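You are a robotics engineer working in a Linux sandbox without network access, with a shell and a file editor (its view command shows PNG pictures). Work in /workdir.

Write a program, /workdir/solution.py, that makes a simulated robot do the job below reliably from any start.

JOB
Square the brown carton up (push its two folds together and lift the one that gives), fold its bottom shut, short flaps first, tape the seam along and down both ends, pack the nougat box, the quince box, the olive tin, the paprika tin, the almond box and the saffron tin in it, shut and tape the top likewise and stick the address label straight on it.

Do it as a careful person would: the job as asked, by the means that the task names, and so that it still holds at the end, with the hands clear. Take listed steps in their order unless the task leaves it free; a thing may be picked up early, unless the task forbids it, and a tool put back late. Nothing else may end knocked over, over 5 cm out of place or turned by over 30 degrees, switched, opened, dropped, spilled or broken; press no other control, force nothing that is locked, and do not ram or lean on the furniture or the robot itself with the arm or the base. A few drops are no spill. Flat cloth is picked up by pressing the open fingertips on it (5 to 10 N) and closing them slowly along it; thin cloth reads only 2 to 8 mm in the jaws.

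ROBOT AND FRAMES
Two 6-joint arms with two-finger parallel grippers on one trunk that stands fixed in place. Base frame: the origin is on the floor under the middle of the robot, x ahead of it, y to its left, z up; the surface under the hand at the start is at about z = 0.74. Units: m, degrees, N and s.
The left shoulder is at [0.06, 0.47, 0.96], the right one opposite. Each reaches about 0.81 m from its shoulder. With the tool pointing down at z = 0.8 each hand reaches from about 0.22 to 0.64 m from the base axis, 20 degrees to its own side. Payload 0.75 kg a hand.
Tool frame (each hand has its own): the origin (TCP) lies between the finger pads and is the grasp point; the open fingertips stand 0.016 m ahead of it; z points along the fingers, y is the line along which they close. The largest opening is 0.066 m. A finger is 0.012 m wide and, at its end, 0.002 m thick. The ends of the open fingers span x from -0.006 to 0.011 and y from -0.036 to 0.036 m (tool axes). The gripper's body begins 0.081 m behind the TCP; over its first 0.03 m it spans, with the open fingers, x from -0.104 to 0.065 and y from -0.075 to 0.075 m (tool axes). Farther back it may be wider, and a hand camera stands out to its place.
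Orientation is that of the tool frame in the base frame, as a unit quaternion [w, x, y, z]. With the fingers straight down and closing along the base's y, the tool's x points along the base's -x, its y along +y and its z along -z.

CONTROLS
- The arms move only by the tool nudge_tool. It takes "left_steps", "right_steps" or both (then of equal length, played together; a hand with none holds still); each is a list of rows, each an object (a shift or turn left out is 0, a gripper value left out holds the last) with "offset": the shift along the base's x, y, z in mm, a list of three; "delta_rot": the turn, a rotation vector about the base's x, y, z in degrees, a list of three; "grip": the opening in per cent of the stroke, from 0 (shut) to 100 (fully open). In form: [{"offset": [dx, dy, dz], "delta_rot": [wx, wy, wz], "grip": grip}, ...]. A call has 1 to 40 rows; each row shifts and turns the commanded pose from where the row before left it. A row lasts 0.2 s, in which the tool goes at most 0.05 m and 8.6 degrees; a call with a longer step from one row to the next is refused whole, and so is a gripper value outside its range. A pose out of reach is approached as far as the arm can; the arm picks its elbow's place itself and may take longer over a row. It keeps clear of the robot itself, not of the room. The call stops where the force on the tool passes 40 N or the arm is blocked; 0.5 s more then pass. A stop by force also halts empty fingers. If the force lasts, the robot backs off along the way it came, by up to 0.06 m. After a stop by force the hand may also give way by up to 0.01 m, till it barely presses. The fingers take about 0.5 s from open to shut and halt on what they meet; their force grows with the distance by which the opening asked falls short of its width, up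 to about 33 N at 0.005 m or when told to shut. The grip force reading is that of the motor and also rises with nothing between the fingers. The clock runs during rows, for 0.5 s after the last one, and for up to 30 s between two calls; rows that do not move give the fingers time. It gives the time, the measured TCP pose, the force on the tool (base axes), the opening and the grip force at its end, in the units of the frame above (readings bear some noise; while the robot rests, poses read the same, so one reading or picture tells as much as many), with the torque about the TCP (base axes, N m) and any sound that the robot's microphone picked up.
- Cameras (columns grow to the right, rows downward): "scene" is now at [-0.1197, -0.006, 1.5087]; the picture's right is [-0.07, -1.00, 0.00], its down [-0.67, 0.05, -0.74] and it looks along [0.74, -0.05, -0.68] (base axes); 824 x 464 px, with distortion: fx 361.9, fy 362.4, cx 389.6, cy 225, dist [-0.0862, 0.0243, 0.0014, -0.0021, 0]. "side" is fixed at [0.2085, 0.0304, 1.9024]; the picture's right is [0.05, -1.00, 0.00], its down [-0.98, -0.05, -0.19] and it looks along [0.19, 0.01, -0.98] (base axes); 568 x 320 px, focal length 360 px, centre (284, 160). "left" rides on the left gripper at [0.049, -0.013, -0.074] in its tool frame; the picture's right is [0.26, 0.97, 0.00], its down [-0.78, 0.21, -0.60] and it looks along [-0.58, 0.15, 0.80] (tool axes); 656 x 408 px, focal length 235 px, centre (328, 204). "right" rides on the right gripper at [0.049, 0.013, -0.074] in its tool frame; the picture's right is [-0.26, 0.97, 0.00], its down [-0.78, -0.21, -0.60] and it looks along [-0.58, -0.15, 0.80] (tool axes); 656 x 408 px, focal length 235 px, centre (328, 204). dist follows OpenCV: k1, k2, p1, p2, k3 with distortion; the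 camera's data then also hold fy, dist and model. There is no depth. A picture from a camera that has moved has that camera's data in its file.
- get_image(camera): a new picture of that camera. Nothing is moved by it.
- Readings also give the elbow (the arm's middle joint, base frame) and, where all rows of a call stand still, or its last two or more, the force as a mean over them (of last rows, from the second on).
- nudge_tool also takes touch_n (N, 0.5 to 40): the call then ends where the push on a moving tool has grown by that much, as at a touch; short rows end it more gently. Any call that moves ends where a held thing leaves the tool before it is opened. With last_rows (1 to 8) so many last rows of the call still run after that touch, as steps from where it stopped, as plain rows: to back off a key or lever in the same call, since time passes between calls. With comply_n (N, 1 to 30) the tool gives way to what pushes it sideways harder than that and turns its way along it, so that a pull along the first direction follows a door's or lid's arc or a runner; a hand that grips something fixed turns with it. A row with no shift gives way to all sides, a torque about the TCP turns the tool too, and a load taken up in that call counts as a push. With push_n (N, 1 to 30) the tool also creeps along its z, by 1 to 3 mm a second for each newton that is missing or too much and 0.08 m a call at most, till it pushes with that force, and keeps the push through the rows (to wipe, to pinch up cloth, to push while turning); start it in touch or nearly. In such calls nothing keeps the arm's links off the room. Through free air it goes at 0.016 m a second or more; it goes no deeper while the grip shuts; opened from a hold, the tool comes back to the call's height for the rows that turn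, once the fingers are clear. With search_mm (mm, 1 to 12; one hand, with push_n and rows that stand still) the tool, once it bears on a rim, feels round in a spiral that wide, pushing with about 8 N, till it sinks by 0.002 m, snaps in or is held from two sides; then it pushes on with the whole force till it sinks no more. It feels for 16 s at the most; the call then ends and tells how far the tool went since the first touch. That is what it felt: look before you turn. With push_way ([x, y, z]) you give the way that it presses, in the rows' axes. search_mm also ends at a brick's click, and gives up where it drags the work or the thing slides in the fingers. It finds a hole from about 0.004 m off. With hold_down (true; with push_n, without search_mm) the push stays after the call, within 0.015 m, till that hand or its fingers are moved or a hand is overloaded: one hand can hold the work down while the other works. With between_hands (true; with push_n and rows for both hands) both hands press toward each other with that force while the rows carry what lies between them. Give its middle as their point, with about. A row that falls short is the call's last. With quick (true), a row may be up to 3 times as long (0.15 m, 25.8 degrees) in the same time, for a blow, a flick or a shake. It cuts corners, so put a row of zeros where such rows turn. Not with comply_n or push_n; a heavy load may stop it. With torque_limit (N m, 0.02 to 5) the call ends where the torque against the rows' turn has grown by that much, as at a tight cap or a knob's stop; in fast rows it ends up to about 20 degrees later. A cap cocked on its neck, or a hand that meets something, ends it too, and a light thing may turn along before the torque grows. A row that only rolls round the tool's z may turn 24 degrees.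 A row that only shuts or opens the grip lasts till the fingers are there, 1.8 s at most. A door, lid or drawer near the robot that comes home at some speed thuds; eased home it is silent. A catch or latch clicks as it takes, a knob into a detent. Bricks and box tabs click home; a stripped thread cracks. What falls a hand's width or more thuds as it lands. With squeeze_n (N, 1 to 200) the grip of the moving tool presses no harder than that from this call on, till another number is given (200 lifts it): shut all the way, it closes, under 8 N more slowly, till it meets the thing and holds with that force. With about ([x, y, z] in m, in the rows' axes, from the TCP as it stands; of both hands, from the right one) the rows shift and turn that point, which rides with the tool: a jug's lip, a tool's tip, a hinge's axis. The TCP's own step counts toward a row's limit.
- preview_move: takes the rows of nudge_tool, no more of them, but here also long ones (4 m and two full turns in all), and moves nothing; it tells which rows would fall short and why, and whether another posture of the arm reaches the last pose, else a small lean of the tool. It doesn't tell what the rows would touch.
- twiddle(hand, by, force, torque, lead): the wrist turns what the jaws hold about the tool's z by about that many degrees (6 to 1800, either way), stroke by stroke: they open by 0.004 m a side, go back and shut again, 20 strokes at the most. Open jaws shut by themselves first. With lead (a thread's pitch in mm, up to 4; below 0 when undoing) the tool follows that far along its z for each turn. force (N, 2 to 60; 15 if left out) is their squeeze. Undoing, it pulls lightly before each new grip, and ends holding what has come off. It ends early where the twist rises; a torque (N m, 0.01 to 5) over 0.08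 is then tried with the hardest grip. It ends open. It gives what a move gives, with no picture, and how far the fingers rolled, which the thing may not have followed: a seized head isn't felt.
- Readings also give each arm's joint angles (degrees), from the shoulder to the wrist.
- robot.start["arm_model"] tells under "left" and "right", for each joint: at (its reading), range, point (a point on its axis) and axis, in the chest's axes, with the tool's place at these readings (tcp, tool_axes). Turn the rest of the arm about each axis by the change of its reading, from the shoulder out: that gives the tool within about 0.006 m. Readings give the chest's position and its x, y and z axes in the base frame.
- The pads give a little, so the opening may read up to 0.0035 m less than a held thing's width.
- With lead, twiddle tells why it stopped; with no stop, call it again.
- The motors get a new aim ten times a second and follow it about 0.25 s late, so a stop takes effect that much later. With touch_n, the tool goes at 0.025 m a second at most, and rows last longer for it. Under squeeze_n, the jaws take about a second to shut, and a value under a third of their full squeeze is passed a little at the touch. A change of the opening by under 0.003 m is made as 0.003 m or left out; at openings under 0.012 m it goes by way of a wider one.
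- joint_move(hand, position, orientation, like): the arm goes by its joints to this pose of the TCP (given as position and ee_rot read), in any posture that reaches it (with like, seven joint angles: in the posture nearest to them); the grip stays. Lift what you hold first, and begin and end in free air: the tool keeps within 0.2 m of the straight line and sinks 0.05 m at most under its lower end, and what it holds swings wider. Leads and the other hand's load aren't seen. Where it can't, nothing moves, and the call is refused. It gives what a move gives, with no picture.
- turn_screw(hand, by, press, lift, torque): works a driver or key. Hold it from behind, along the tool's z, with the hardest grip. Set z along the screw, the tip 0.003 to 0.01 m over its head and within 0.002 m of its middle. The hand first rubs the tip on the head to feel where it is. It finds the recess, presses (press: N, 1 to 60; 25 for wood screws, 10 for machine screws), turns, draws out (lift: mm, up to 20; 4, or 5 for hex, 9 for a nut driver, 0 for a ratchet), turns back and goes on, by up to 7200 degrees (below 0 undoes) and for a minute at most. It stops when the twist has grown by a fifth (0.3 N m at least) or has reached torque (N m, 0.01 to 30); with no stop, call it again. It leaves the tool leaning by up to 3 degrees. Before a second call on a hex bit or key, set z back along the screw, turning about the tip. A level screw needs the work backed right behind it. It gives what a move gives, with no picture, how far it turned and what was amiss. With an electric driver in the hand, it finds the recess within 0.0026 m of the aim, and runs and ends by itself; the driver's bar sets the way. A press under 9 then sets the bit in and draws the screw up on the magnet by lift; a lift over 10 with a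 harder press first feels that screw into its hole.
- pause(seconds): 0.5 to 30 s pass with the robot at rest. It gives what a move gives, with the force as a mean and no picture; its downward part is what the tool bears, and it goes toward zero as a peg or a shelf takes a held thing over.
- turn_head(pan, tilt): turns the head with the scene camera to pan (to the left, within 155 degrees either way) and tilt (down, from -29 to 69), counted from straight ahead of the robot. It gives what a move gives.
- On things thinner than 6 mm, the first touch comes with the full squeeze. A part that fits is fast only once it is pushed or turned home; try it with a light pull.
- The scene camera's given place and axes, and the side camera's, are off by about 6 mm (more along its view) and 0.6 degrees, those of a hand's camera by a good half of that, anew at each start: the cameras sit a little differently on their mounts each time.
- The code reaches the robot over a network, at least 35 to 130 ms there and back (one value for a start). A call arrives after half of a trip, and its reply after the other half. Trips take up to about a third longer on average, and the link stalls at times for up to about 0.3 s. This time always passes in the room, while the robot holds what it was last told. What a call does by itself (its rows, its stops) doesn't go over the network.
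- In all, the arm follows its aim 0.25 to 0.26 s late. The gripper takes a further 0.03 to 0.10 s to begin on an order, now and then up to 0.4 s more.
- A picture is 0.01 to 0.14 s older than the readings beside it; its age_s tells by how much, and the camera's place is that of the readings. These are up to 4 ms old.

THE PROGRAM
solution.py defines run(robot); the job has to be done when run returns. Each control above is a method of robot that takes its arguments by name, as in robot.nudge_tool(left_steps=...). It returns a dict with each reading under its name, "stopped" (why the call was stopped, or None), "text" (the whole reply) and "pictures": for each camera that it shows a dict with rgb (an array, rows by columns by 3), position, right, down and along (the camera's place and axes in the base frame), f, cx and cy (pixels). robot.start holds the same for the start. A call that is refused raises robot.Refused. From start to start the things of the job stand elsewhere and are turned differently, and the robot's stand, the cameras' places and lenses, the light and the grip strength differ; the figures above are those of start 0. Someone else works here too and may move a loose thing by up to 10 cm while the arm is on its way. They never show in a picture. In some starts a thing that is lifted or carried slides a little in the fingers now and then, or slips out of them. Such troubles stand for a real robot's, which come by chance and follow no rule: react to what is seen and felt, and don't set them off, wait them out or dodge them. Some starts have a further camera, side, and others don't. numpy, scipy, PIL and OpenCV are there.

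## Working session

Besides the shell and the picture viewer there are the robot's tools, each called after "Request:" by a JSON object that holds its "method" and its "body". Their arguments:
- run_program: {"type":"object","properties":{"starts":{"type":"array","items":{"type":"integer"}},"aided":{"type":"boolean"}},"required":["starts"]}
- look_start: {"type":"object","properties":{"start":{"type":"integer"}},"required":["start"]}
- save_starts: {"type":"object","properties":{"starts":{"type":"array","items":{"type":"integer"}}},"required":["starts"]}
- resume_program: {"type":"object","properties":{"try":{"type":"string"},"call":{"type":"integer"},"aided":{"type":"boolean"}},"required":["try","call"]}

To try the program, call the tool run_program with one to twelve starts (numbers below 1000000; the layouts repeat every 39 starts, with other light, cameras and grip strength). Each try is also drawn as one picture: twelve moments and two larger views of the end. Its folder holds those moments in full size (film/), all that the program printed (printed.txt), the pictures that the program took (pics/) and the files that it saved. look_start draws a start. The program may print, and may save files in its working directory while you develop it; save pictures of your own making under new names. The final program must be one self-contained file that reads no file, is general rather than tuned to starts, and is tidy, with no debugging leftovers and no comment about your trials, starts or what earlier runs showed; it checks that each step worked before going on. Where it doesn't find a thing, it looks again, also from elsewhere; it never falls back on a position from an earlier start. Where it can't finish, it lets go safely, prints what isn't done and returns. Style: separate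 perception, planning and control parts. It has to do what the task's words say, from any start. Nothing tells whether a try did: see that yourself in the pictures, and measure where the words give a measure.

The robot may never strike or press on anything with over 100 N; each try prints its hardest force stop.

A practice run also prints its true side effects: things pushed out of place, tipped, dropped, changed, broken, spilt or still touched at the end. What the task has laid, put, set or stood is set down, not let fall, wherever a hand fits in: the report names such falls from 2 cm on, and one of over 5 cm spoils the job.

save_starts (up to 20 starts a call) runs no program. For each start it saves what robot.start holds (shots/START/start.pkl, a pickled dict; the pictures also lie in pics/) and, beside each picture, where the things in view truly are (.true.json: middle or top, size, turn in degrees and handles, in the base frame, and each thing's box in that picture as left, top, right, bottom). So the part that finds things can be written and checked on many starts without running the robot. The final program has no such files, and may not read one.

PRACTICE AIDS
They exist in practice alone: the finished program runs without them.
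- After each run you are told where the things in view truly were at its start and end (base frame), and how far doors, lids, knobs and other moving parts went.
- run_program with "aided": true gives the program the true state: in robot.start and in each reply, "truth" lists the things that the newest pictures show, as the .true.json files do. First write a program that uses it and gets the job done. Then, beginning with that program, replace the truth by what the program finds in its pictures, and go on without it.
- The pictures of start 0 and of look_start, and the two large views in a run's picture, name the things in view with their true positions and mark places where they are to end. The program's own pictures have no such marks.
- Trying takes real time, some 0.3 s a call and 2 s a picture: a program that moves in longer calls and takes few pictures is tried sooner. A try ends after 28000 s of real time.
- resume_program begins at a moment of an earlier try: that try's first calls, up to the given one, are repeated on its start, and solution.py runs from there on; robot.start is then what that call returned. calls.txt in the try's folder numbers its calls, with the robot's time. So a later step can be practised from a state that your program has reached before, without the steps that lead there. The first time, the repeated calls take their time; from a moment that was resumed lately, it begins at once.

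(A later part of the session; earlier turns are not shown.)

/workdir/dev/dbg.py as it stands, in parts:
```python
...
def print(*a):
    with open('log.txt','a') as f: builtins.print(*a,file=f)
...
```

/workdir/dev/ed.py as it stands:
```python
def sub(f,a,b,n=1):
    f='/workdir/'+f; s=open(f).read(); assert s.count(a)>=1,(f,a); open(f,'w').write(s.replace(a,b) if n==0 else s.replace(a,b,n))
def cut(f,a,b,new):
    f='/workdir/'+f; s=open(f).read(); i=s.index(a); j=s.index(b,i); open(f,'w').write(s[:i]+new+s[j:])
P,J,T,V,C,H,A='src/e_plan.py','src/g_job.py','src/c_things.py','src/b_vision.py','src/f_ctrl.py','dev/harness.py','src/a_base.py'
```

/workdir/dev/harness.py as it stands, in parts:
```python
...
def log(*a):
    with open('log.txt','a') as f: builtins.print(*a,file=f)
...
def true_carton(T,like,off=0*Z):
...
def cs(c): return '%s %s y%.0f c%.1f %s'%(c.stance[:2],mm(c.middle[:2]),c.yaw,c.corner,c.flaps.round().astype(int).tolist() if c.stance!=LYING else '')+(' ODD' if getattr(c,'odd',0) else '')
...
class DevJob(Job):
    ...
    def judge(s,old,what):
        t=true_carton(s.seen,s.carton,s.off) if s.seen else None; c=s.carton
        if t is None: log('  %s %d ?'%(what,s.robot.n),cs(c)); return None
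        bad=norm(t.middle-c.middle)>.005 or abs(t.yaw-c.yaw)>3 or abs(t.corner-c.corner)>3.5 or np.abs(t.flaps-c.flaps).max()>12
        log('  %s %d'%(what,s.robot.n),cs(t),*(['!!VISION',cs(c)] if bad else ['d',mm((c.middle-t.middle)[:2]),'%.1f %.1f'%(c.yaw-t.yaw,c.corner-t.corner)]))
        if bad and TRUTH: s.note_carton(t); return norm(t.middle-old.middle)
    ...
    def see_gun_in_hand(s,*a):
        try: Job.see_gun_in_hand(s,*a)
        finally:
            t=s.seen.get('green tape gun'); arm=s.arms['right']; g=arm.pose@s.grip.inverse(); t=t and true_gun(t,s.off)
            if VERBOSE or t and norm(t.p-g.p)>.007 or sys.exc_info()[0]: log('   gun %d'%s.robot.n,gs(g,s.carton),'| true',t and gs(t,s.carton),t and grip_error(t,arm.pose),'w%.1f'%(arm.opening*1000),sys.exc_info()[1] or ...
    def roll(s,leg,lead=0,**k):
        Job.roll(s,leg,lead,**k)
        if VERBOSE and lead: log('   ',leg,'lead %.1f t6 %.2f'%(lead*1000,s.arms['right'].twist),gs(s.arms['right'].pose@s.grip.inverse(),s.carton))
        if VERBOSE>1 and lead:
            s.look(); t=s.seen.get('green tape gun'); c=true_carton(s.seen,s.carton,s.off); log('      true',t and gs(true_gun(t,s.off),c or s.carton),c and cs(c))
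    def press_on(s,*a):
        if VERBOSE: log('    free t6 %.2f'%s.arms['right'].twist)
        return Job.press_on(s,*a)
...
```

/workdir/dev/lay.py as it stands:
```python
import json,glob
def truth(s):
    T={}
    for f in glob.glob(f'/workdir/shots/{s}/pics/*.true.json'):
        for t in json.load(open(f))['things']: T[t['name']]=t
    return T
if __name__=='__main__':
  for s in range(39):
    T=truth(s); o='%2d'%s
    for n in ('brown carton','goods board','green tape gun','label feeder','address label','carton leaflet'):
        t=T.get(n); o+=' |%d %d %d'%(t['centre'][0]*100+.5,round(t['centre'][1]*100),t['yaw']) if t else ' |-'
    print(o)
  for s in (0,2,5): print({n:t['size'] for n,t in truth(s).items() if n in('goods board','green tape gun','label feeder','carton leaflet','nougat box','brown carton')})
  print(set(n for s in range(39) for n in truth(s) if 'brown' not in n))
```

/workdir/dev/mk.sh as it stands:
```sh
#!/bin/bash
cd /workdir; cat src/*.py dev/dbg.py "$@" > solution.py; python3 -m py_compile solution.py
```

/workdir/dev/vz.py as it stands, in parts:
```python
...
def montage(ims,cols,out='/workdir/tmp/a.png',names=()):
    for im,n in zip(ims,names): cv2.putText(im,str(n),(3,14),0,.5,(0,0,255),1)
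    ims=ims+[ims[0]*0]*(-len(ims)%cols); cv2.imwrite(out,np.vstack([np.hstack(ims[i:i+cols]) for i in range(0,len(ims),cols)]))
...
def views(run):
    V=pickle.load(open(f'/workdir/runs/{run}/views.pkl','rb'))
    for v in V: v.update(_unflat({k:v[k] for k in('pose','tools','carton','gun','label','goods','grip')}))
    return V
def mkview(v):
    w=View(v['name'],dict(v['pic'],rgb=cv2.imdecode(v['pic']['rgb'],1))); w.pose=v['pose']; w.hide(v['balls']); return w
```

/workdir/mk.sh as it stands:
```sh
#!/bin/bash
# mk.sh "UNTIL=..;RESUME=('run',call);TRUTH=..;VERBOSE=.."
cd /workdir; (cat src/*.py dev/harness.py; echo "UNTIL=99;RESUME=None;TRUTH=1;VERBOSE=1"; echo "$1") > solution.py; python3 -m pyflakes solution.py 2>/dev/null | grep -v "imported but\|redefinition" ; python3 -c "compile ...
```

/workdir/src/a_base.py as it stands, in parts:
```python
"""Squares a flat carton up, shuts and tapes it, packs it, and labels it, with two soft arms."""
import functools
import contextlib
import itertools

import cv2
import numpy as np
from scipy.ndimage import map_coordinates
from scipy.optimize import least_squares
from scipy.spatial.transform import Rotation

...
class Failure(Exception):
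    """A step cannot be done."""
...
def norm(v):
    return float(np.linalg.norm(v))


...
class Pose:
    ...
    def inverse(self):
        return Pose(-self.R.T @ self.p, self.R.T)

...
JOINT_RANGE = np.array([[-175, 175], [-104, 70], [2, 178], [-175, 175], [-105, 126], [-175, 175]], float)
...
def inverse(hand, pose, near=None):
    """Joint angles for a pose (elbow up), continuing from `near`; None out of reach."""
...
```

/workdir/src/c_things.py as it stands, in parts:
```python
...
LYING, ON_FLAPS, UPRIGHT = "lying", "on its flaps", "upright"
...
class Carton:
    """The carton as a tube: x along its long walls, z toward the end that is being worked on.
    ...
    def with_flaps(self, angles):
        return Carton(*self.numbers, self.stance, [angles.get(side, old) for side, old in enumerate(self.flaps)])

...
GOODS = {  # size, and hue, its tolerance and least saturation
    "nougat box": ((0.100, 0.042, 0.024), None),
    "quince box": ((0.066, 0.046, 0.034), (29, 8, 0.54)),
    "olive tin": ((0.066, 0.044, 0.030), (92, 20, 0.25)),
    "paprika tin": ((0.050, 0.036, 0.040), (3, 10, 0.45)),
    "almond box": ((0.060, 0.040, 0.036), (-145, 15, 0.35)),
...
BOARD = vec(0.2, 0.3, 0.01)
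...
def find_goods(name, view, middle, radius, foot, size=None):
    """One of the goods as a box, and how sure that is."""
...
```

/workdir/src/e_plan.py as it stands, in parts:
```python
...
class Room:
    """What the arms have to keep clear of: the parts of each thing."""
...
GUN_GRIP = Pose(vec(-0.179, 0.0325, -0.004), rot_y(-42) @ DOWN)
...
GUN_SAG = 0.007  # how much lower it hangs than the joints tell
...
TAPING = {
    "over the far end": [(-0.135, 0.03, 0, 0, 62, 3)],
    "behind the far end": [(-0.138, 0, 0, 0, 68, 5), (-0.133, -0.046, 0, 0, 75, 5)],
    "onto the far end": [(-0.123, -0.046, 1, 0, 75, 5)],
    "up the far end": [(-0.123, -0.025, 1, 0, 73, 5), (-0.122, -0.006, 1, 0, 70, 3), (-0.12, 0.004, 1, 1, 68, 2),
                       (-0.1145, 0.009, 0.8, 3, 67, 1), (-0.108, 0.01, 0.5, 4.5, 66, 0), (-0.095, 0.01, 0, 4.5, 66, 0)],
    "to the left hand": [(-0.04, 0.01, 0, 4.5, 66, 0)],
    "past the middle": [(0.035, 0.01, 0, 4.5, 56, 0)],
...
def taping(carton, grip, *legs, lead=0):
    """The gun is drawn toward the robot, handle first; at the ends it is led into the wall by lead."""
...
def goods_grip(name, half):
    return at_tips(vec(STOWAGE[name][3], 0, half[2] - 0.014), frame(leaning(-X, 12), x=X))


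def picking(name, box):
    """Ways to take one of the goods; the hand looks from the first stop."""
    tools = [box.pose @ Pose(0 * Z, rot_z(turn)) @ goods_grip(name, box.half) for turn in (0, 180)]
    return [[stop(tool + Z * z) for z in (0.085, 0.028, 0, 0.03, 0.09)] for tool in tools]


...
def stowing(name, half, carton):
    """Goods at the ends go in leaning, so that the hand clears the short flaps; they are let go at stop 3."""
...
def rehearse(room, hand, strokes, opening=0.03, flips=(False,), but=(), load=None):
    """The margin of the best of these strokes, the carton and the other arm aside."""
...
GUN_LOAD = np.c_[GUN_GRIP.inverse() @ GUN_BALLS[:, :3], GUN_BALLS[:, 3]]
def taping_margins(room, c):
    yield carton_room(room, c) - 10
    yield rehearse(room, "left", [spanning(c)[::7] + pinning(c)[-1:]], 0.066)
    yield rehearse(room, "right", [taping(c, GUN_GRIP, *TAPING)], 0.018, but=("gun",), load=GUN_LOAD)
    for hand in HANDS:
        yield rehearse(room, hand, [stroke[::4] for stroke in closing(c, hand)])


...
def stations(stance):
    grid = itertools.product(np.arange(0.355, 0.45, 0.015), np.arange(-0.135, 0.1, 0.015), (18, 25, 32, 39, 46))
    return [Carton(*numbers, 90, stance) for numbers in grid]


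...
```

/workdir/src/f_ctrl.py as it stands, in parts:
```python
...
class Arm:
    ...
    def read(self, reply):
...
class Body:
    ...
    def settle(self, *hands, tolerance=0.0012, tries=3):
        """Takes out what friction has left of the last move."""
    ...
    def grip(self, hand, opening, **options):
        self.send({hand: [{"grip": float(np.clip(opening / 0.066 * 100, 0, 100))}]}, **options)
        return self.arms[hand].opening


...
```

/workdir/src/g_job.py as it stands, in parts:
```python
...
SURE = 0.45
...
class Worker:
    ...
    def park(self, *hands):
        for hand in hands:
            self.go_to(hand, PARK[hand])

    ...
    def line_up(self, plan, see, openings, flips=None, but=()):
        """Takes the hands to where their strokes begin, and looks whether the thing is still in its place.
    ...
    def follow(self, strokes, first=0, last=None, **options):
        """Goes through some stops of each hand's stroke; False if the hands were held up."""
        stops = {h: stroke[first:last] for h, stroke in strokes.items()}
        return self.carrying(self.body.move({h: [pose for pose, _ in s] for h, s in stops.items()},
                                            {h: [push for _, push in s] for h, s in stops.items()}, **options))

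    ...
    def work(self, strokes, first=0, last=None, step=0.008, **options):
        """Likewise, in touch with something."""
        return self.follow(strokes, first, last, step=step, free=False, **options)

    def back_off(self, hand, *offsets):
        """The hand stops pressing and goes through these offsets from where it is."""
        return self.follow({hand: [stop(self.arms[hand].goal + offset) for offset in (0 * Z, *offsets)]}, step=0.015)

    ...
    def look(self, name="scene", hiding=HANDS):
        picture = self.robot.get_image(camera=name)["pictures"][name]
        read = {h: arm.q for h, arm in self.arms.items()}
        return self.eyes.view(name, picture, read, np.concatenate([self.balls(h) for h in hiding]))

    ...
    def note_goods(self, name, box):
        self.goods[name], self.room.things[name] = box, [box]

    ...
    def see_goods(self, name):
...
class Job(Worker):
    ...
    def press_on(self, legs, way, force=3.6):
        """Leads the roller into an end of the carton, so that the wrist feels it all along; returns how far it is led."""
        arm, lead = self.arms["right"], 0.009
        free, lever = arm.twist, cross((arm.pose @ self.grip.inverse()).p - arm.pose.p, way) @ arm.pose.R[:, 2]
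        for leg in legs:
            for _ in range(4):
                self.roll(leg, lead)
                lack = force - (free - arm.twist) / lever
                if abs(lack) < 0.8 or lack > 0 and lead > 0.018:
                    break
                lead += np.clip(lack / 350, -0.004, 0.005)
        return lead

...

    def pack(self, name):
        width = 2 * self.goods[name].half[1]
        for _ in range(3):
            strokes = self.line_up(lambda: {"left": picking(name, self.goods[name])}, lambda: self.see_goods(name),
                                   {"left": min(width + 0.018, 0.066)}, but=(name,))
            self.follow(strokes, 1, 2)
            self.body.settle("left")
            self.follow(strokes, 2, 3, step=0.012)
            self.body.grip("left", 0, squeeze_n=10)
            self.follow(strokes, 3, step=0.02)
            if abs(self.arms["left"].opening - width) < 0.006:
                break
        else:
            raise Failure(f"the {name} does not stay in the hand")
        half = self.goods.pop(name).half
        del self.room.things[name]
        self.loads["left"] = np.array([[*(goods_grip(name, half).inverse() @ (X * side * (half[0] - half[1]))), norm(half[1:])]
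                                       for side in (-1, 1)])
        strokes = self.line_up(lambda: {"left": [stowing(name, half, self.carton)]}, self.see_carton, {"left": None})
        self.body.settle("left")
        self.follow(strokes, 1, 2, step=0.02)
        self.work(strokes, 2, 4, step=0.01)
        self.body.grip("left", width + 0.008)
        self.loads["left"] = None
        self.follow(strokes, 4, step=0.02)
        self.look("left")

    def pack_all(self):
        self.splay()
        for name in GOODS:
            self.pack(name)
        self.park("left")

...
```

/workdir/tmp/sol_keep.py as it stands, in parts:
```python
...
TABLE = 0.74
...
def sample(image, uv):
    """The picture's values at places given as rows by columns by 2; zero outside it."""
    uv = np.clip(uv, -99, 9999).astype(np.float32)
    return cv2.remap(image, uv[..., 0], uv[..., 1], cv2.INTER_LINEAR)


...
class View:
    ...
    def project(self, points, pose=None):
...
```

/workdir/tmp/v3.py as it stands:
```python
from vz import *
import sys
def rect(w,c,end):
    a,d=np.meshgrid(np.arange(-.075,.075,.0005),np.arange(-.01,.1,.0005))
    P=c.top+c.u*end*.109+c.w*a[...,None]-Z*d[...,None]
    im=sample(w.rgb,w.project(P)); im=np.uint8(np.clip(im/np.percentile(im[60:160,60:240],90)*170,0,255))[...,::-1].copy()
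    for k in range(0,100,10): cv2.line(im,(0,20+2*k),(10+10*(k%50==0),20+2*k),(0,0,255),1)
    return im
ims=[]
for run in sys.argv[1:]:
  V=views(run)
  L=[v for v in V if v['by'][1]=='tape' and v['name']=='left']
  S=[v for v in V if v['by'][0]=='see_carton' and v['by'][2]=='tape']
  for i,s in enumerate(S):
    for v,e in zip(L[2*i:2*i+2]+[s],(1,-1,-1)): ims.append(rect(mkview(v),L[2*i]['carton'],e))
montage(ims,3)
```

```bash
cd /workdir && sed -i 's/^import functools$/import contextlib\nimport functools/; 0,/^import contextlib\nimport itertools/s///' src/a_base.py && python3 - <<'E'
s=open('/workdir/src/a_base.py').read()
s=s.replace("import contextlib\nimport functools\nimport contextlib\n","import contextlib\nimport functools\n").replace("from scipy.ndimage import map_coordinates\n","").replace("from scipy.optimize import least_squares\n","")
open('/workdir/src/a_base.py','w').write(s)
E
head -9 src/a_base.py; grep -n "least_squares\|map_coordinates" src/*.py; ./mk.sh "RESUME=[('077_start3',121),('083_start3',199)];VERBOSE=1"
```

```text
"""Squares a flat carton up, shuts and tapes it, packs it, and labels it, with two soft arms."""
import contextlib
import functools
import itertools

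import cv2
import numpy as np
from scipy.spatial.transform import Rotation
```

Request:
{"method": "resume_program", "body": {"try": "077_start3", "call": 121, "aided": true}}

```text
start 3: the program ran to its end; ended at 814 s after 324 calls; force stops 0; side effects: parcel back bottom is still touched; parcel front bottom is still touched; picture: runs/085_start3/film.png
truly, at the start (base frame, m): brown carton middle [0.348, -0.019, 0.742], turned -118.0 degrees; nougat box middle [0.568, 0.365, 0.762], turned -76.0 degrees; brown carton inside top [0.311, 0.001, 0.813], turned -118.0 degrees; quince box middle [0.478, 0.396, 0.767], turned -76.0 degrees; olive tin middle [0.503, 0.295, 0.765], turned -76.0 degrees; paprika tin middle [0.398, 0.386, 0.77], turned -76.0 degrees; almond box middle [0.425, 0.276, 0.768], turned -76.0 degrees; saffron tin middle [0.35, 0.316, 0.762], turned -76.0 degrees; address label middle [0.33, -0.521, 0.815], turned -75.0 degrees; goods board middle [0.471, 0.341, 0.745], turned -76.0 degrees; brown carton left wall middle [0.364, 0.012, 0.748], turned to 2.0 degrees (shut 90.0, open 0.0); brown carton left top flap middle [0.435, -0.026, 0.748], turned to 0.0 degrees (shut 90.0, open 0.0); brown carton front top flap middle [0.421, -0.059, 0.742], turned to 0.0 degrees (shut 90.0, open 0.0); brown carton back wall middle [0.281, -0.142, 0.751], turned to 178.0 degrees (shut 90.0, open 0.0); brown carton left bottom flap middle [0.294, 0.05, 0.748], turned to 0.0 degrees (shut 90.0, open 0.0); brown carton front bottom flap middle [0.274, 0.021, 0.742], turned to 0.0 degrees (shut 90.0, open 0.0)
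truly, at the end (base frame, m): brown carton middle [0.311, -0.008, 0.859], turned -148.0 degrees; nougat box middle [0.568, 0.365, 0.762], turned -76.0 degrees; brown carton inside top [0.349, -0.068, 0.901], turned -148.0 degrees; quince box middle [0.478, 0.396, 0.767], turned -76.0 degrees; olive tin middle [0.503, 0.295, 0.765], turned -76.0 degrees; paprika tin middle [0.398, 0.386, 0.77], turned -76.0 degrees; almond box middle [0.425, 0.276, 0.768], turned -76.0 degrees; saffron tin middle [0.35, 0.316, 0.762], turned -76.0 degrees; address label middle [0.33, -0.521, 0.815], turned -75.0 degrees; brown carton right bottom flap middle [0.288, -0.109, 0.903], turned to 90.0 degrees (shut 90.0, open 0.0); brown carton right wall middle [0.257, -0.127, 0.859], turned to 87.6 degrees (shut 90.0, open 0.0); brown carton back bottom flap middle [0.364, -0.102, 0.907], turned to 90.3 degrees (shut 90.0, open 0.0); brown carton front bottom flap middle [0.33, -0.038, 0.907], turned to 90.3 degrees (shut 90.0, open 0.0); brown carton back wall middle [0.383, -0.132, 0.859], turned to 92.4 degrees (shut 90.0, open 0.0); brown carton left bottom flap middle [0.407, -0.031, 0.903], turned to 90.0 degrees (shut 90.0, open 0.0); brown carton right top flap middle [0.257, -0.127, 0.779], turned to 0.0 degrees (shut 90.0, open 0.0)
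truly, parts that move: brown carton left wall turns from 90 (shut) to 0 (open) degrees: 2 at the start, 2 to 87.7 on the way, 87.6 at the end; brown carton left top flap turns from 90 (shut) to 0 (open) degrees: 0 at the start, 0 to 0 on the way, -0 at the end; brown carton front top flap turns from 90 (shut) to 0 (open) degrees: 0 at the start, 0 to 3.8 on the way, 0.7 at the end; brown carton back wall turns from 90 (shut) to 0 (open) degrees: 178 at the start, 92.3 to 178 on the way, 92.4 at the end; brown carton left bottom flap turns from 90 (shut) to 0 (open) degrees: 0 at the start, 0 to 90.1 on the way, 90 at the end; brown carton front bottom flap turns from 90 (shut) to 0 (open) degrees: 0 at the start, 0 to 90.4 on the way, 90.3 at the end; brown carton right bottom flap turns from 90 (shut) to 0 (open) degrees: 90 at the start, 90 to 90.1 on the way, 90 at the end; brown carton right wall turns from 90 (shut) to 0 (open) degrees: 87.7 at the start, 87.6 to 87.7 on the way, 87.6 at the end
```

```bash
cd /workdir && export PYTHONPATH=dev:$PYTHONPATH; grep -v "   gun" runs/085_start3/log.txt | cut -c1-150; python3 tmp/v3.py 085_start3
```

```text
== taping the bottom call 121 t277
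    free t6 0.15
    onto the far end lead 9.0 t6 -0.23 al -120 sd -3 up -46 p 74 roll 0 yaw 5
    onto the far end lead 12.1 t6 -0.32 al -120 sd -4 up -46 p 74 roll 0 yaw 5
    up the far end lead 12.1 t6 -0.47 al -100 sd -5 up 9 p 66 roll -0 yaw 1
  pin 149 on [356, -70] y33 c87.7 [90, 90, 90, 90] d [1, -1] -0.1 0.2
    free t6 0.24
    ('near end', 20) lead 9.0 t6 0.67 al 117 sd 7 up -23 p 36 roll -1 yaw -1
    ('near end', 31) lead 9.0 t6 0.51 al 115 sd 4 up -33 p 36 roll -1 yaw -0
    ('near end', 31) lead 12.2 t6 0.66 al 114 sd 5 up -35 p 36 roll -1 yaw -1
    ('near end', 42) lead 12.2 t6 0.41 al 111 sd 3 up -43 p 35 roll -0 yaw -0
    ('near end', 42) lead 17.2 t6 0.78 al 109 sd 5 up -46 p 36 roll -1 yaw -1
    ('near end', 42) lead 13.6 t6 0.20 al 109 sd 2 up -45 p 36 roll -0 yaw -0
    ('near end', 42) lead 18.6 t6 0.70 al 108 sd 5 up -47 p 36 roll -1 yaw -1
    ('near end', 53) lead 18.6 t6 0.59 al 105 sd 3 up -55 p 36 roll -1 yaw -0
    ('near end', 62) lead 18.6 t6 0.54 al 105 sd 3 up -64 p 36 roll -1 yaw -0
  green tape gun 183  [2, 1, 0] 0 tilt 0
  tape 185 on [356, -70] y33 c87.7 [90, 9, 90, 90] d [0, -1] -0.2 0.7
  taped False lid 0.10 near 0.17 far 0.00
  line_up 192 on [356, -70] y33 c87.7 [90, 90, 90, 90] !!VISION on [356, -71] y32 c88.8 [90, 9, 90, 88]
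  <lambda> 200 on [356, -70] y33 c87.7 [90, 90, 90, 90] d [2, -3] -0.7 1.4
  shut_long_flaps 207 on [358, -72] y32 c87.7 [90, 90, 90, 90] d [1, 0] -0.3 0.7
    free t6 0.09
    onto the far end lead 9.0 t6 -0.35 al -121 sd -2 up -47 p 74 roll 0 yaw 5
    up the far end lead 9.0 t6 -0.08 al -94 sd -3 up 11 p 66 roll -0 yaw 1
  pin 232 on [356, -70] y32 c87.7 [90, 90, 90, 90] d [1, 0] 0.1 0.3
    free t6 0.27
    ('near end', 20) lead 9.0 t6 0.64 al 119 sd 7 up -24 p 36 roll -1 yaw -1
    ('near end', 31) lead 9.0 t6 0.52 al 116 sd 6 up -35 p 36 roll -1 yaw -0
    ('near end', 31) lead 12.7 t6 0.69 al 114 sd 7 up -35 p 36 roll -1 yaw -1
    ('near end', 42) lead 12.7 t6 0.39 al 112 sd 4 up -44 p 35 roll -1 yaw -0
    ('near end', 42) lead 17.7 t6 0.70 al 109 sd 7 up -45 p 36 roll -1 yaw -1
    ('near end', 53) lead 17.7 t6 0.49 al 108 sd 4 up -56 p 36 roll -0 yaw -1
    ('near end', 53) lead 22.3 t6 0.78 al 106 sd 6 up -59 p 36 roll -1 yaw -0
    ('near end', 53) lead 19.6 t6 0.39 al 106 sd 3 up -57 p 36 roll -0 yaw -0
    ('near end', 62) lead 19.6 t6 0.44 al 106 sd 4 up -64 p 36 roll -0 yaw -0
  green tape gun 263  [1, 0, 0] 0 tilt 0
  tape 265 on [356, -69] y32 c87.7 [90, 10, 90, 90] d [0, -1] -0.1 0.6
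  taped False lid 0.09 near 0.17 far 0.00
  line_up 272 on [356, -69] y32 c87.7 [90, 90, 90, 90] !!VISION on [356, -70] y32 c88.5 [90, 10, 90, 84]
  <lambda> 280 on [356, -69] y32 c87.7 [90, 90, 90, 90] d [2, -3] -0.7 1.5
  shut_long_flaps 287 on [357, -71] y32 c87.7 [90, 90, 90, 90] d [1, 0] -0.3 0.8
    free t6 0.09
    onto the far end lead 9.0 t6 -0.37 al -122 sd -4 up -45 p 74 roll 0 yaw 5
    up the far end lead 9.0 t6 -0.16 al -95 sd -3 up 12 p 66 roll -0 yaw 1
  pin 312 on [355, -69] y32 c87.7 [90, 90, 90, 90] d [1, -1] -0.2 0.2
    free t6 0.22
    ('near end', 20) lead 9.0 t6 0.72 al 117 sd 7 up -22 p 36 roll -1 yaw -1
    ('near end', 20) lead 6.3 t6 0.34 al 116 sd 2 up -21 p 35 roll 0 yaw -0
    ('near end', 20) lead 11.3 t6 0.66 al 115 sd 6 up -23 p 36 roll -1 yaw -1
    ('near end', 31) lead 11.3 t6 0.46 al 113 sd 3 up -34 p 36 roll -0 yaw -0
    ('near end', 31) lead 15.4 t6 0.62 al 111 sd 3 up -34 p 36 roll -0 yaw -0
    ('near end', 42) lead 15.4 t6 0.42 al 109 sd 3 up -44 p 35 roll -0 yaw -0
    ('near end', 42) lead 20.4 t6 0.72 al 107 sd 7 up -46 p 36 roll -1 yaw -1
    ('near end', 42) lead 17.9 t6 0.49 al 106 sd 4 up -44 p 35 roll -0 yaw -1
    ('near end', 42) lead 21.1 t6 0.73 al 106 sd 6 up -46 p 36 roll -1 yaw -1
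    ('near end', 53) lead 18.2 t6 0.40 al 106 sd 3 up -54 p 35 roll -0 yaw -1
    ('near end', 62) lead 18.2 t6 0.29 al 105 sd 3 up -63 p 35 roll -0 yaw -1
  green tape gun 346  [1, 0, 0] 0 tilt 0
  tape 348 on [355, -68] y33 c87.7 [90, 10, 90, 90] d [0, -1] -0.3 0.6
  taped False lid 0.09 near 0.17 far 0.00
  line_up 355 on [355, -69] y32 c87.7 [90, 90, 90, 90] !!VISION on [355, -70] y32 c88.4 [90, 10, 90, 84]
  <lambda> 363 on [355, -69] y32 c87.7 [90, 90, 90, 90] d [1, -2] -0.3 0.9
  shut_long_flaps 370 on [356, -70] y32 c87.7 [90, 90, 90, 90] d [1, -1] -0.4 0.8
    free t6 0.09
    onto the far end lead 9.0 t6 -0.22 al -121 sd -2 up -46 p 74 roll -0 yaw 5
    onto the far end lead 13.0 t6 -0.38 al -119 sd -4 up -45 p 73 roll 0 yaw 5
    up the far end lead 13.0 t6 -0.48 al -102 sd -6 up 8 p 65 roll 0 yaw 1
  pin 395 on [355, -69] y32 c87.6 [90, 90, 90, 90] d [1, -1] -0.3 0.4
    free t6 0.21
    ('near end', 20) lead 9.0 t6 0.58 al 116 sd 7 up -21 p 36 roll -1 yaw -1
    ('near end', 31) lead 9.0 t6 0.54 al 114 sd 3 up -34 p 36 roll -1 yaw -0
    ('near end', 42) lead 9.0 t6 0.56 al 113 sd 2 up -45 p 36 roll -1 yaw 0
    ('near end', 53) lead 9.0 t6 0.39 al 114 sd 1 up -56 p 35 roll -0 yaw 0
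    ('near end', 53) lead 14.0 t6 0.73 al 111 sd 5 up -56 p 36 roll -1 yaw -0
    ('near end', 53) lead 10.5 t6 0.24 al 111 sd 2 up -55 p 35 roll 0 yaw -0
    ('near end', 53) lead 15.5 t6 0.62 al 110 sd 6 up -57 p 36 roll -1 yaw -0
    ('near end', 62) lead 15.5 t6 0.57 al 108 sd 6 up -64 p 36 roll -1 yaw -1
  green tape gun 426  [1, 0, 0] 0 tilt 0
  tape 428 on [355, -68] y32 c87.6 [90, 10, 90, 90] d [0, -1] -0.2 0.7
  taped False lid 0.09 near 0.17 far 0.00
  line_up 435 on [355, -68] y32 c87.6 [90, 90, 90, 90] !!VISION on [355, -69] y32 c88.3 [90, 10, 90, 83]
  <lambda> 440 on [355, -68] y32 c87.6 [90, 90, 90, 90] d [1, -2] -0.4 0.9
  shut_long_flaps 445 on [356, -70] y32 c87.6 [90, 90, 90, 90] d [0, 0] -0.4 0.9
Traceback (most recent call last):
  File "solution.py", line 2606, in run
    job.snap(steps[job.done][0]); steps[job.done][1](); job.done+=1
                                  
  File "solution.py", line 2335, in tape
    raise Failure("the tape does not take")
<run_path>.Failure: the tape does not take

cpu 36Traceback (most recent call last):
  File "/workdir/tmp/v3.py", line 15, in <module>
    for v,e in zip(L[2*i:2*i+2]+[s],(1,-1,-1)): ims.append(rect(mkview(v),L[2*i]['carton'],e))
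                                                                          ~^^^^^
IndexError: list index out of range
```

```bash
cd /workdir && export PYTHONPATH=dev:$PYTHONPATH && cat > tmp/v3.py <<'E'
from vz import *
import sys
def rect(w,c,end):
    a,d=np.meshgrid(np.arange(-.075,.075,.0008),np.arange(-.01,.1,.0008))
    P=c.top+c.u*end*.109+c.w*a[...,None]-Z*d[...,None]
    im=sample(w.rgb,w.project(P)); im=np.uint8(np.clip(im/(np.percentile(im[40:100,40:150],90)+.01)*170,0,255))[...,::-1].copy()
    for k in range(0,100,10): cv2.line(im,(0,int((10+k)*1.25)),(6+6*(k%50==0),int((10+k)*1.25)),(0,0,255),1)
    return im
ims=[];N=[]
for run in sys.argv[1:]:
  for v in views(run):
    if 'is_taped' in v['by'][:2]: ims.append(rect(mkview(v),v['carton'],1 if v['name']=='left' else -1)); N.append('%s %d %s'%(run[9:],v['n'],'far' if v['name']=='left' else 'near'))
montage(ims,min(8,len(ims)),names=N)
E
python3 tmp/v3.py 085_start3
```

```text
(no output)
```

View /workdir/tmp/a.png

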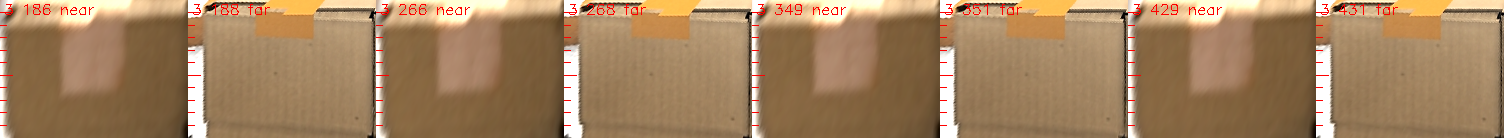

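```bash
cd /workdir && export PYTHONPATH=dev:$PYTHONPATH; grep -B1 -A2 "free t6 0.[01]" runs/085_start3/log.txt | grep "   gun" | cut -c1-130; cat > tmp/r2.py <<'E'
from vz import *
room=Room(); del room.things['leaflet']
for stance in (ON_FLAPS,UPRIGHT):
  for x,y,yaw in ((.355,-.075,32),(.37,-.03,29),(.37,-.03,36),(.385,-.03,32),(.4,0,32),(.4,-.1,32)):
    c=Carton(x,y,yaw,90,stance); o=[]
    for p in (75,80,84,88):
        TAPING['t']=[(-0.135, 0.03, 0, 0, 62, 3),(-0.133, -0.04, 0, 0, p, 5),(-0.114, -0.04, 0, 0, p, 5),(-.112,-.01,0,0,p-3,5)]
        s=taping(c,GUN_GRIP-X*GUN_SAG,'t'); q=inverse('right',s[0][0]); Q=[]
        for pose,_ in s[1:]: q=inverse('right',pose,q) if q is not None else None; Q.append(q)
        o.append('%.0f'%rehearse(room,'right',[s],.018,load=GUN_LOAD))
    print(stance[:2],x,y,yaw,o,Q[0], 'near %.0f'%rehearse(room,'right',[taping(c,GUN_GRIP,'round the near edge',('near end',62),'off')],.018,load=GUN_LOAD))
print(JOINT_RANGE.T)
E
python3 tmp/r2.py
```

```text
   gun 141 al -135 sd -1 up -46 p 75 roll -0 yaw 5 | true al -133 sd -3 up -48 p 76 roll 0 yaw 5 shift [9, 1, 2] turn [ 1. -4. -2.
   gun 225 al -136 sd -2 up -48 p 74 roll -0 yaw 5 | true al -135 sd -4 up -46 p 75 roll 1 yaw 3 shift [7, 0, 4] turn [-1. -5. -0.
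   gun 305 al -134 sd -4 up -48 p 74 roll 0 yaw 5 | true al -132 sd -6 up -48 p 75 roll 1 yaw 4 shift [6, 1, 0] turn [-0. -3. -1.]
   gun 387 al -135 sd -1 up -46 p 75 roll -0 yaw 5 | true al -135 sd -4 up -47 p 75 roll 1 yaw 5 shift [9, 1, -1] turn [ 1. -2. -1
on 0.355 -0.075 32 ['17', '-8', '-99', '-99'] None near 14
on 0.37 -0.03 29 ['-16', '-99', '-99', '-99'] None near 6
on 0.37 -0.03 36 ['-99', '-99', '-99', '-99'] None near 21
on 0.385 -0.03 32 ['-99', '-99', '-99', '-99'] None near 20
on 0.4 0 32 ['-99', '-99', '-99', '-99'] None near 19
on 0.4 -0.1 32 ['-0', '-99', '-99', '-99'] None near 17
up 0.355 -0.075 32 ['29', '15', '-6', '-99'] None near 7
up 0.37 -0.03 29 ['13', '-99', '-99', '-99'] None near 11
up 0.37 -0.03 36 ['-4', '-99', '-99', '-99'] None near 11
up 0.385 -0.03 32 ['-6', '-99', '-99', '-99'] None near 11
up 0.4 0 32 ['-99', '-99', '-99', '-99'] None near 11
up 0.4 -0.1 32 ['18', '-8', '-99', '-99'] None near 11
[[-175. -104.    2. -175. -105. -175.]
 [ 175.   70.  178.  175.  126.  175.]]
```

```bash
cd /workdir && export PYTHONPATH=dev:$PYTHONPATH; cat > tmp/r2.py <<'E'
from vz import *
room=Room(); del room.things['leaflet']
for stance in (ON_FLAPS,UPRIGHT):
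  for x,y,yaw in ((.355,-.075,32),(.355,-.045,32),(.37,-.03,29),(.37,-.03,36),(.37,-.06,32),(.385,-.03,32),(.4,-.1,32)):
    c=Carton(x,y,yaw,90,stance); o=[]
    for p,sl in ((72,9),(75,9),(78,9),(72,12),(75,12)):
        TAPING['t']=[(-0.135, 0.03, 0, 0, 62, 3),(-0.133, -0.04, 0, 0, p, sl),(-0.114, -0.04, 0, 0, p, sl),(-.112,-.02,0,0,p-3,sl-1)]
        s=taping(c,GUN_GRIP-X*GUN_SAG,'t')
        o.append('%.0f'%rehearse(room,'right',[s],.018,load=GUN_LOAD))
    print(stance[:2],x,y,yaw,o)
E
python3 tmp/r2.py
```

```text
on 0.355 -0.075 32 ['30', '22', '12', '32', '25']
on 0.355 -0.045 32 ['21', '11', '-4', '24', '15']
on 0.37 -0.03 29 ['13', '0', '-99', '17', '6']
on 0.37 -0.03 36 ['0', '-99', '-99', '6', '-99']
on 0.37 -0.06 32 ['20', '10', '-8', '23', '14']
on 0.385 -0.03 32 ['-2', '-99', '-99', '4', '-99']
on 0.4 -0.1 32 ['19', '8', '-14', '23', '13']
up 0.355 -0.075 32 ['37', '33', '26', '39', '35']
up 0.355 -0.045 32 ['33', '25', '16', '34', '28']
up 0.37 -0.03 29 ['26', '18', '7', '29', '21']
up 0.37 -0.03 36 ['18', '6', '-99', '21', '11']
up 0.37 -0.06 32 ['32', '24', '14', '34', '27']
up 0.385 -0.03 32 ['17', '4', '-99', '20', '10']
up 0.4 -0.1 32 ['31', '23', '13', '34', '26']
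```

```bash
cd /workdir && export PYTHONPATH=dev:$PYTHONPATH && cat > tmp/e.py <<'E'
from ed import *
cut(P,'''    "behind the far end":''','''    "to the left hand"''','''    "behind the far end": [(-0.139, 0, 0, 0, 68, 8), (-0.136, -0.04, 0, 0, 75, 10)],
    "onto the far end": [(-0.125, -0.04, 1, 0, 75, 10)],
    "up the far end": [(-0.125, -0.024, 1, 0, 73, 9), (-0.123, -0.006, 1, 0, 70, 5), (-0.12, 0.004, 1, 1, 68, 2),
                       (-0.1145, 0.009, 0.8, 3, 67, 1), (-0.108, 0.01, 0.5, 4.5, 66, 0), (-0.095, 0.01, 0, 4.5, 66, 0)],
''')
sub(P,"(-0.135, 0.03, 0, 0, 62, 3)","(-0.135, 0.03, 0, 0, 62, 5)")
sub(P,"taping(c, GUN_GRIP, *TAPING)","taping(c, GUN_GRIP - X * GUN_SAG, *TAPING)")
sub(P,"(18, 25, 32, 39, 46)","(22, 28, 33, 39, 46)")
sub(J,"if abs(lack) < 0.8 or lack > 0 and lead > 0.018:","if -2.5 < lack < 0.8 or lack > 0 and lead > 0.018:")
sub(H,"t=true_carton(s.seen,s.carton,s.off) if s.seen else None;","t=true_carton(s.seen,s.carton.with_flaps(dict(enumerate(old.flaps))),s.off) if s.seen else None;")
sub(H,"if VERBOSE and lead: log","if VERBOSE>1 and lead: log")
sub(H,"if VERBOSE: log('    free","if VERBOSE>1: log('    free")
sub(H,"if VERBOSE>1 and lead:\n            s.look()","if VERBOSE>2 and lead:\n            s.look()")
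sub(H,"if VERBOSE or t and norm(t.p-g.p)>.007","if VERBOSE>1 or t and norm(t.p-g.p)>.008")
sub(H,"        log('  %s %d'%(what,s.robot.n),cs(t),","        if bad or VERBOSE or t.odd or norm(t.middle-old.middle)>.012: log('  %s %d'%(what,s.robot.n),cs(t),")
cut(J,"    def pack(self, name):","    def pack_all(self):",'''    def take_goods(self, name):
        width = 2 * self.goods[name].half[1]
        strokes = self.line_up(lambda: {"left": picking(name, self.goods[name])}, lambda: self.see_goods(name),
                               {"left": min(width + 0.018, 0.066)}, but=(name,))
        self.follow(strokes, 1, 2)
        self.body.settle("left")
        self.follow(strokes, 2, 3, step=0.012)
        self.body.grip("left", 0, squeeze_n=10)
        self.loads["left"] = goods_load(name, self.goods[name].half)
        del self.room.things[name]
        self.follow(strokes, 3, step=0.02)

    def stow(self, name):
        half = self.goods[name].half
        strokes = self.line_up(lambda: {"left": [stowing(name, half, self.carton)]}, self.see_carton, {"left": None})
        self.body.settle("left")
        self.follow(strokes, 1, 2, step=0.02)
        self.work(strokes, 2, 4, step=0.01)
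        self.loads["left"] = None
        self.body.grip("left", 2 * half[1] + 0.008)
        self.follow(strokes, 4, step=0.02)
        del self.goods[name]
        self.look("left")

    def find_dropped(self, name):
        """It may have come to lie on any face."""
        under = self.arms["left"].pose.p
        self.back_off("left", Z * 0.03)
        self.park("left")
        view, (long, wide, high) = self.look(), GOODS[name][0]
        found = [find_goods(name, view, under, 0.2, TABLE + foot, (max(a, b), min(a, b), c))
                 for foot in (0, BOARD[2]) for a, b, c in ((long, wide, high), (long, high, wide), (wide, high, long))]
        box, score = max(found, key=lambda item: item[1])
        if score < SURE:
            raise Failure(f"the {name} is lost")
        self.note_goods(name, box)

    def pack(self, name):
        for _ in range(4):
            try:
                self.take_goods(name)
                return self.stow(name)
            except Slipped:
                self.find_dropped(name)
        raise Failure(f"the {name} does not stay in the hand")

''')
sub(P,"def picking(name",'''def goods_load(name, half):
    """Balls round one of the goods in the hand."""
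    return np.array([[*(goods_grip(name, half).inverse() @ (X * side * (half[0] - half[1]))), norm(half[1:])] for side in (-1, 1)])


def picking(name''')
E
python3 tmp/e.py && ./mk.sh "VERBOSE=0"
```

```text
(no output)
```

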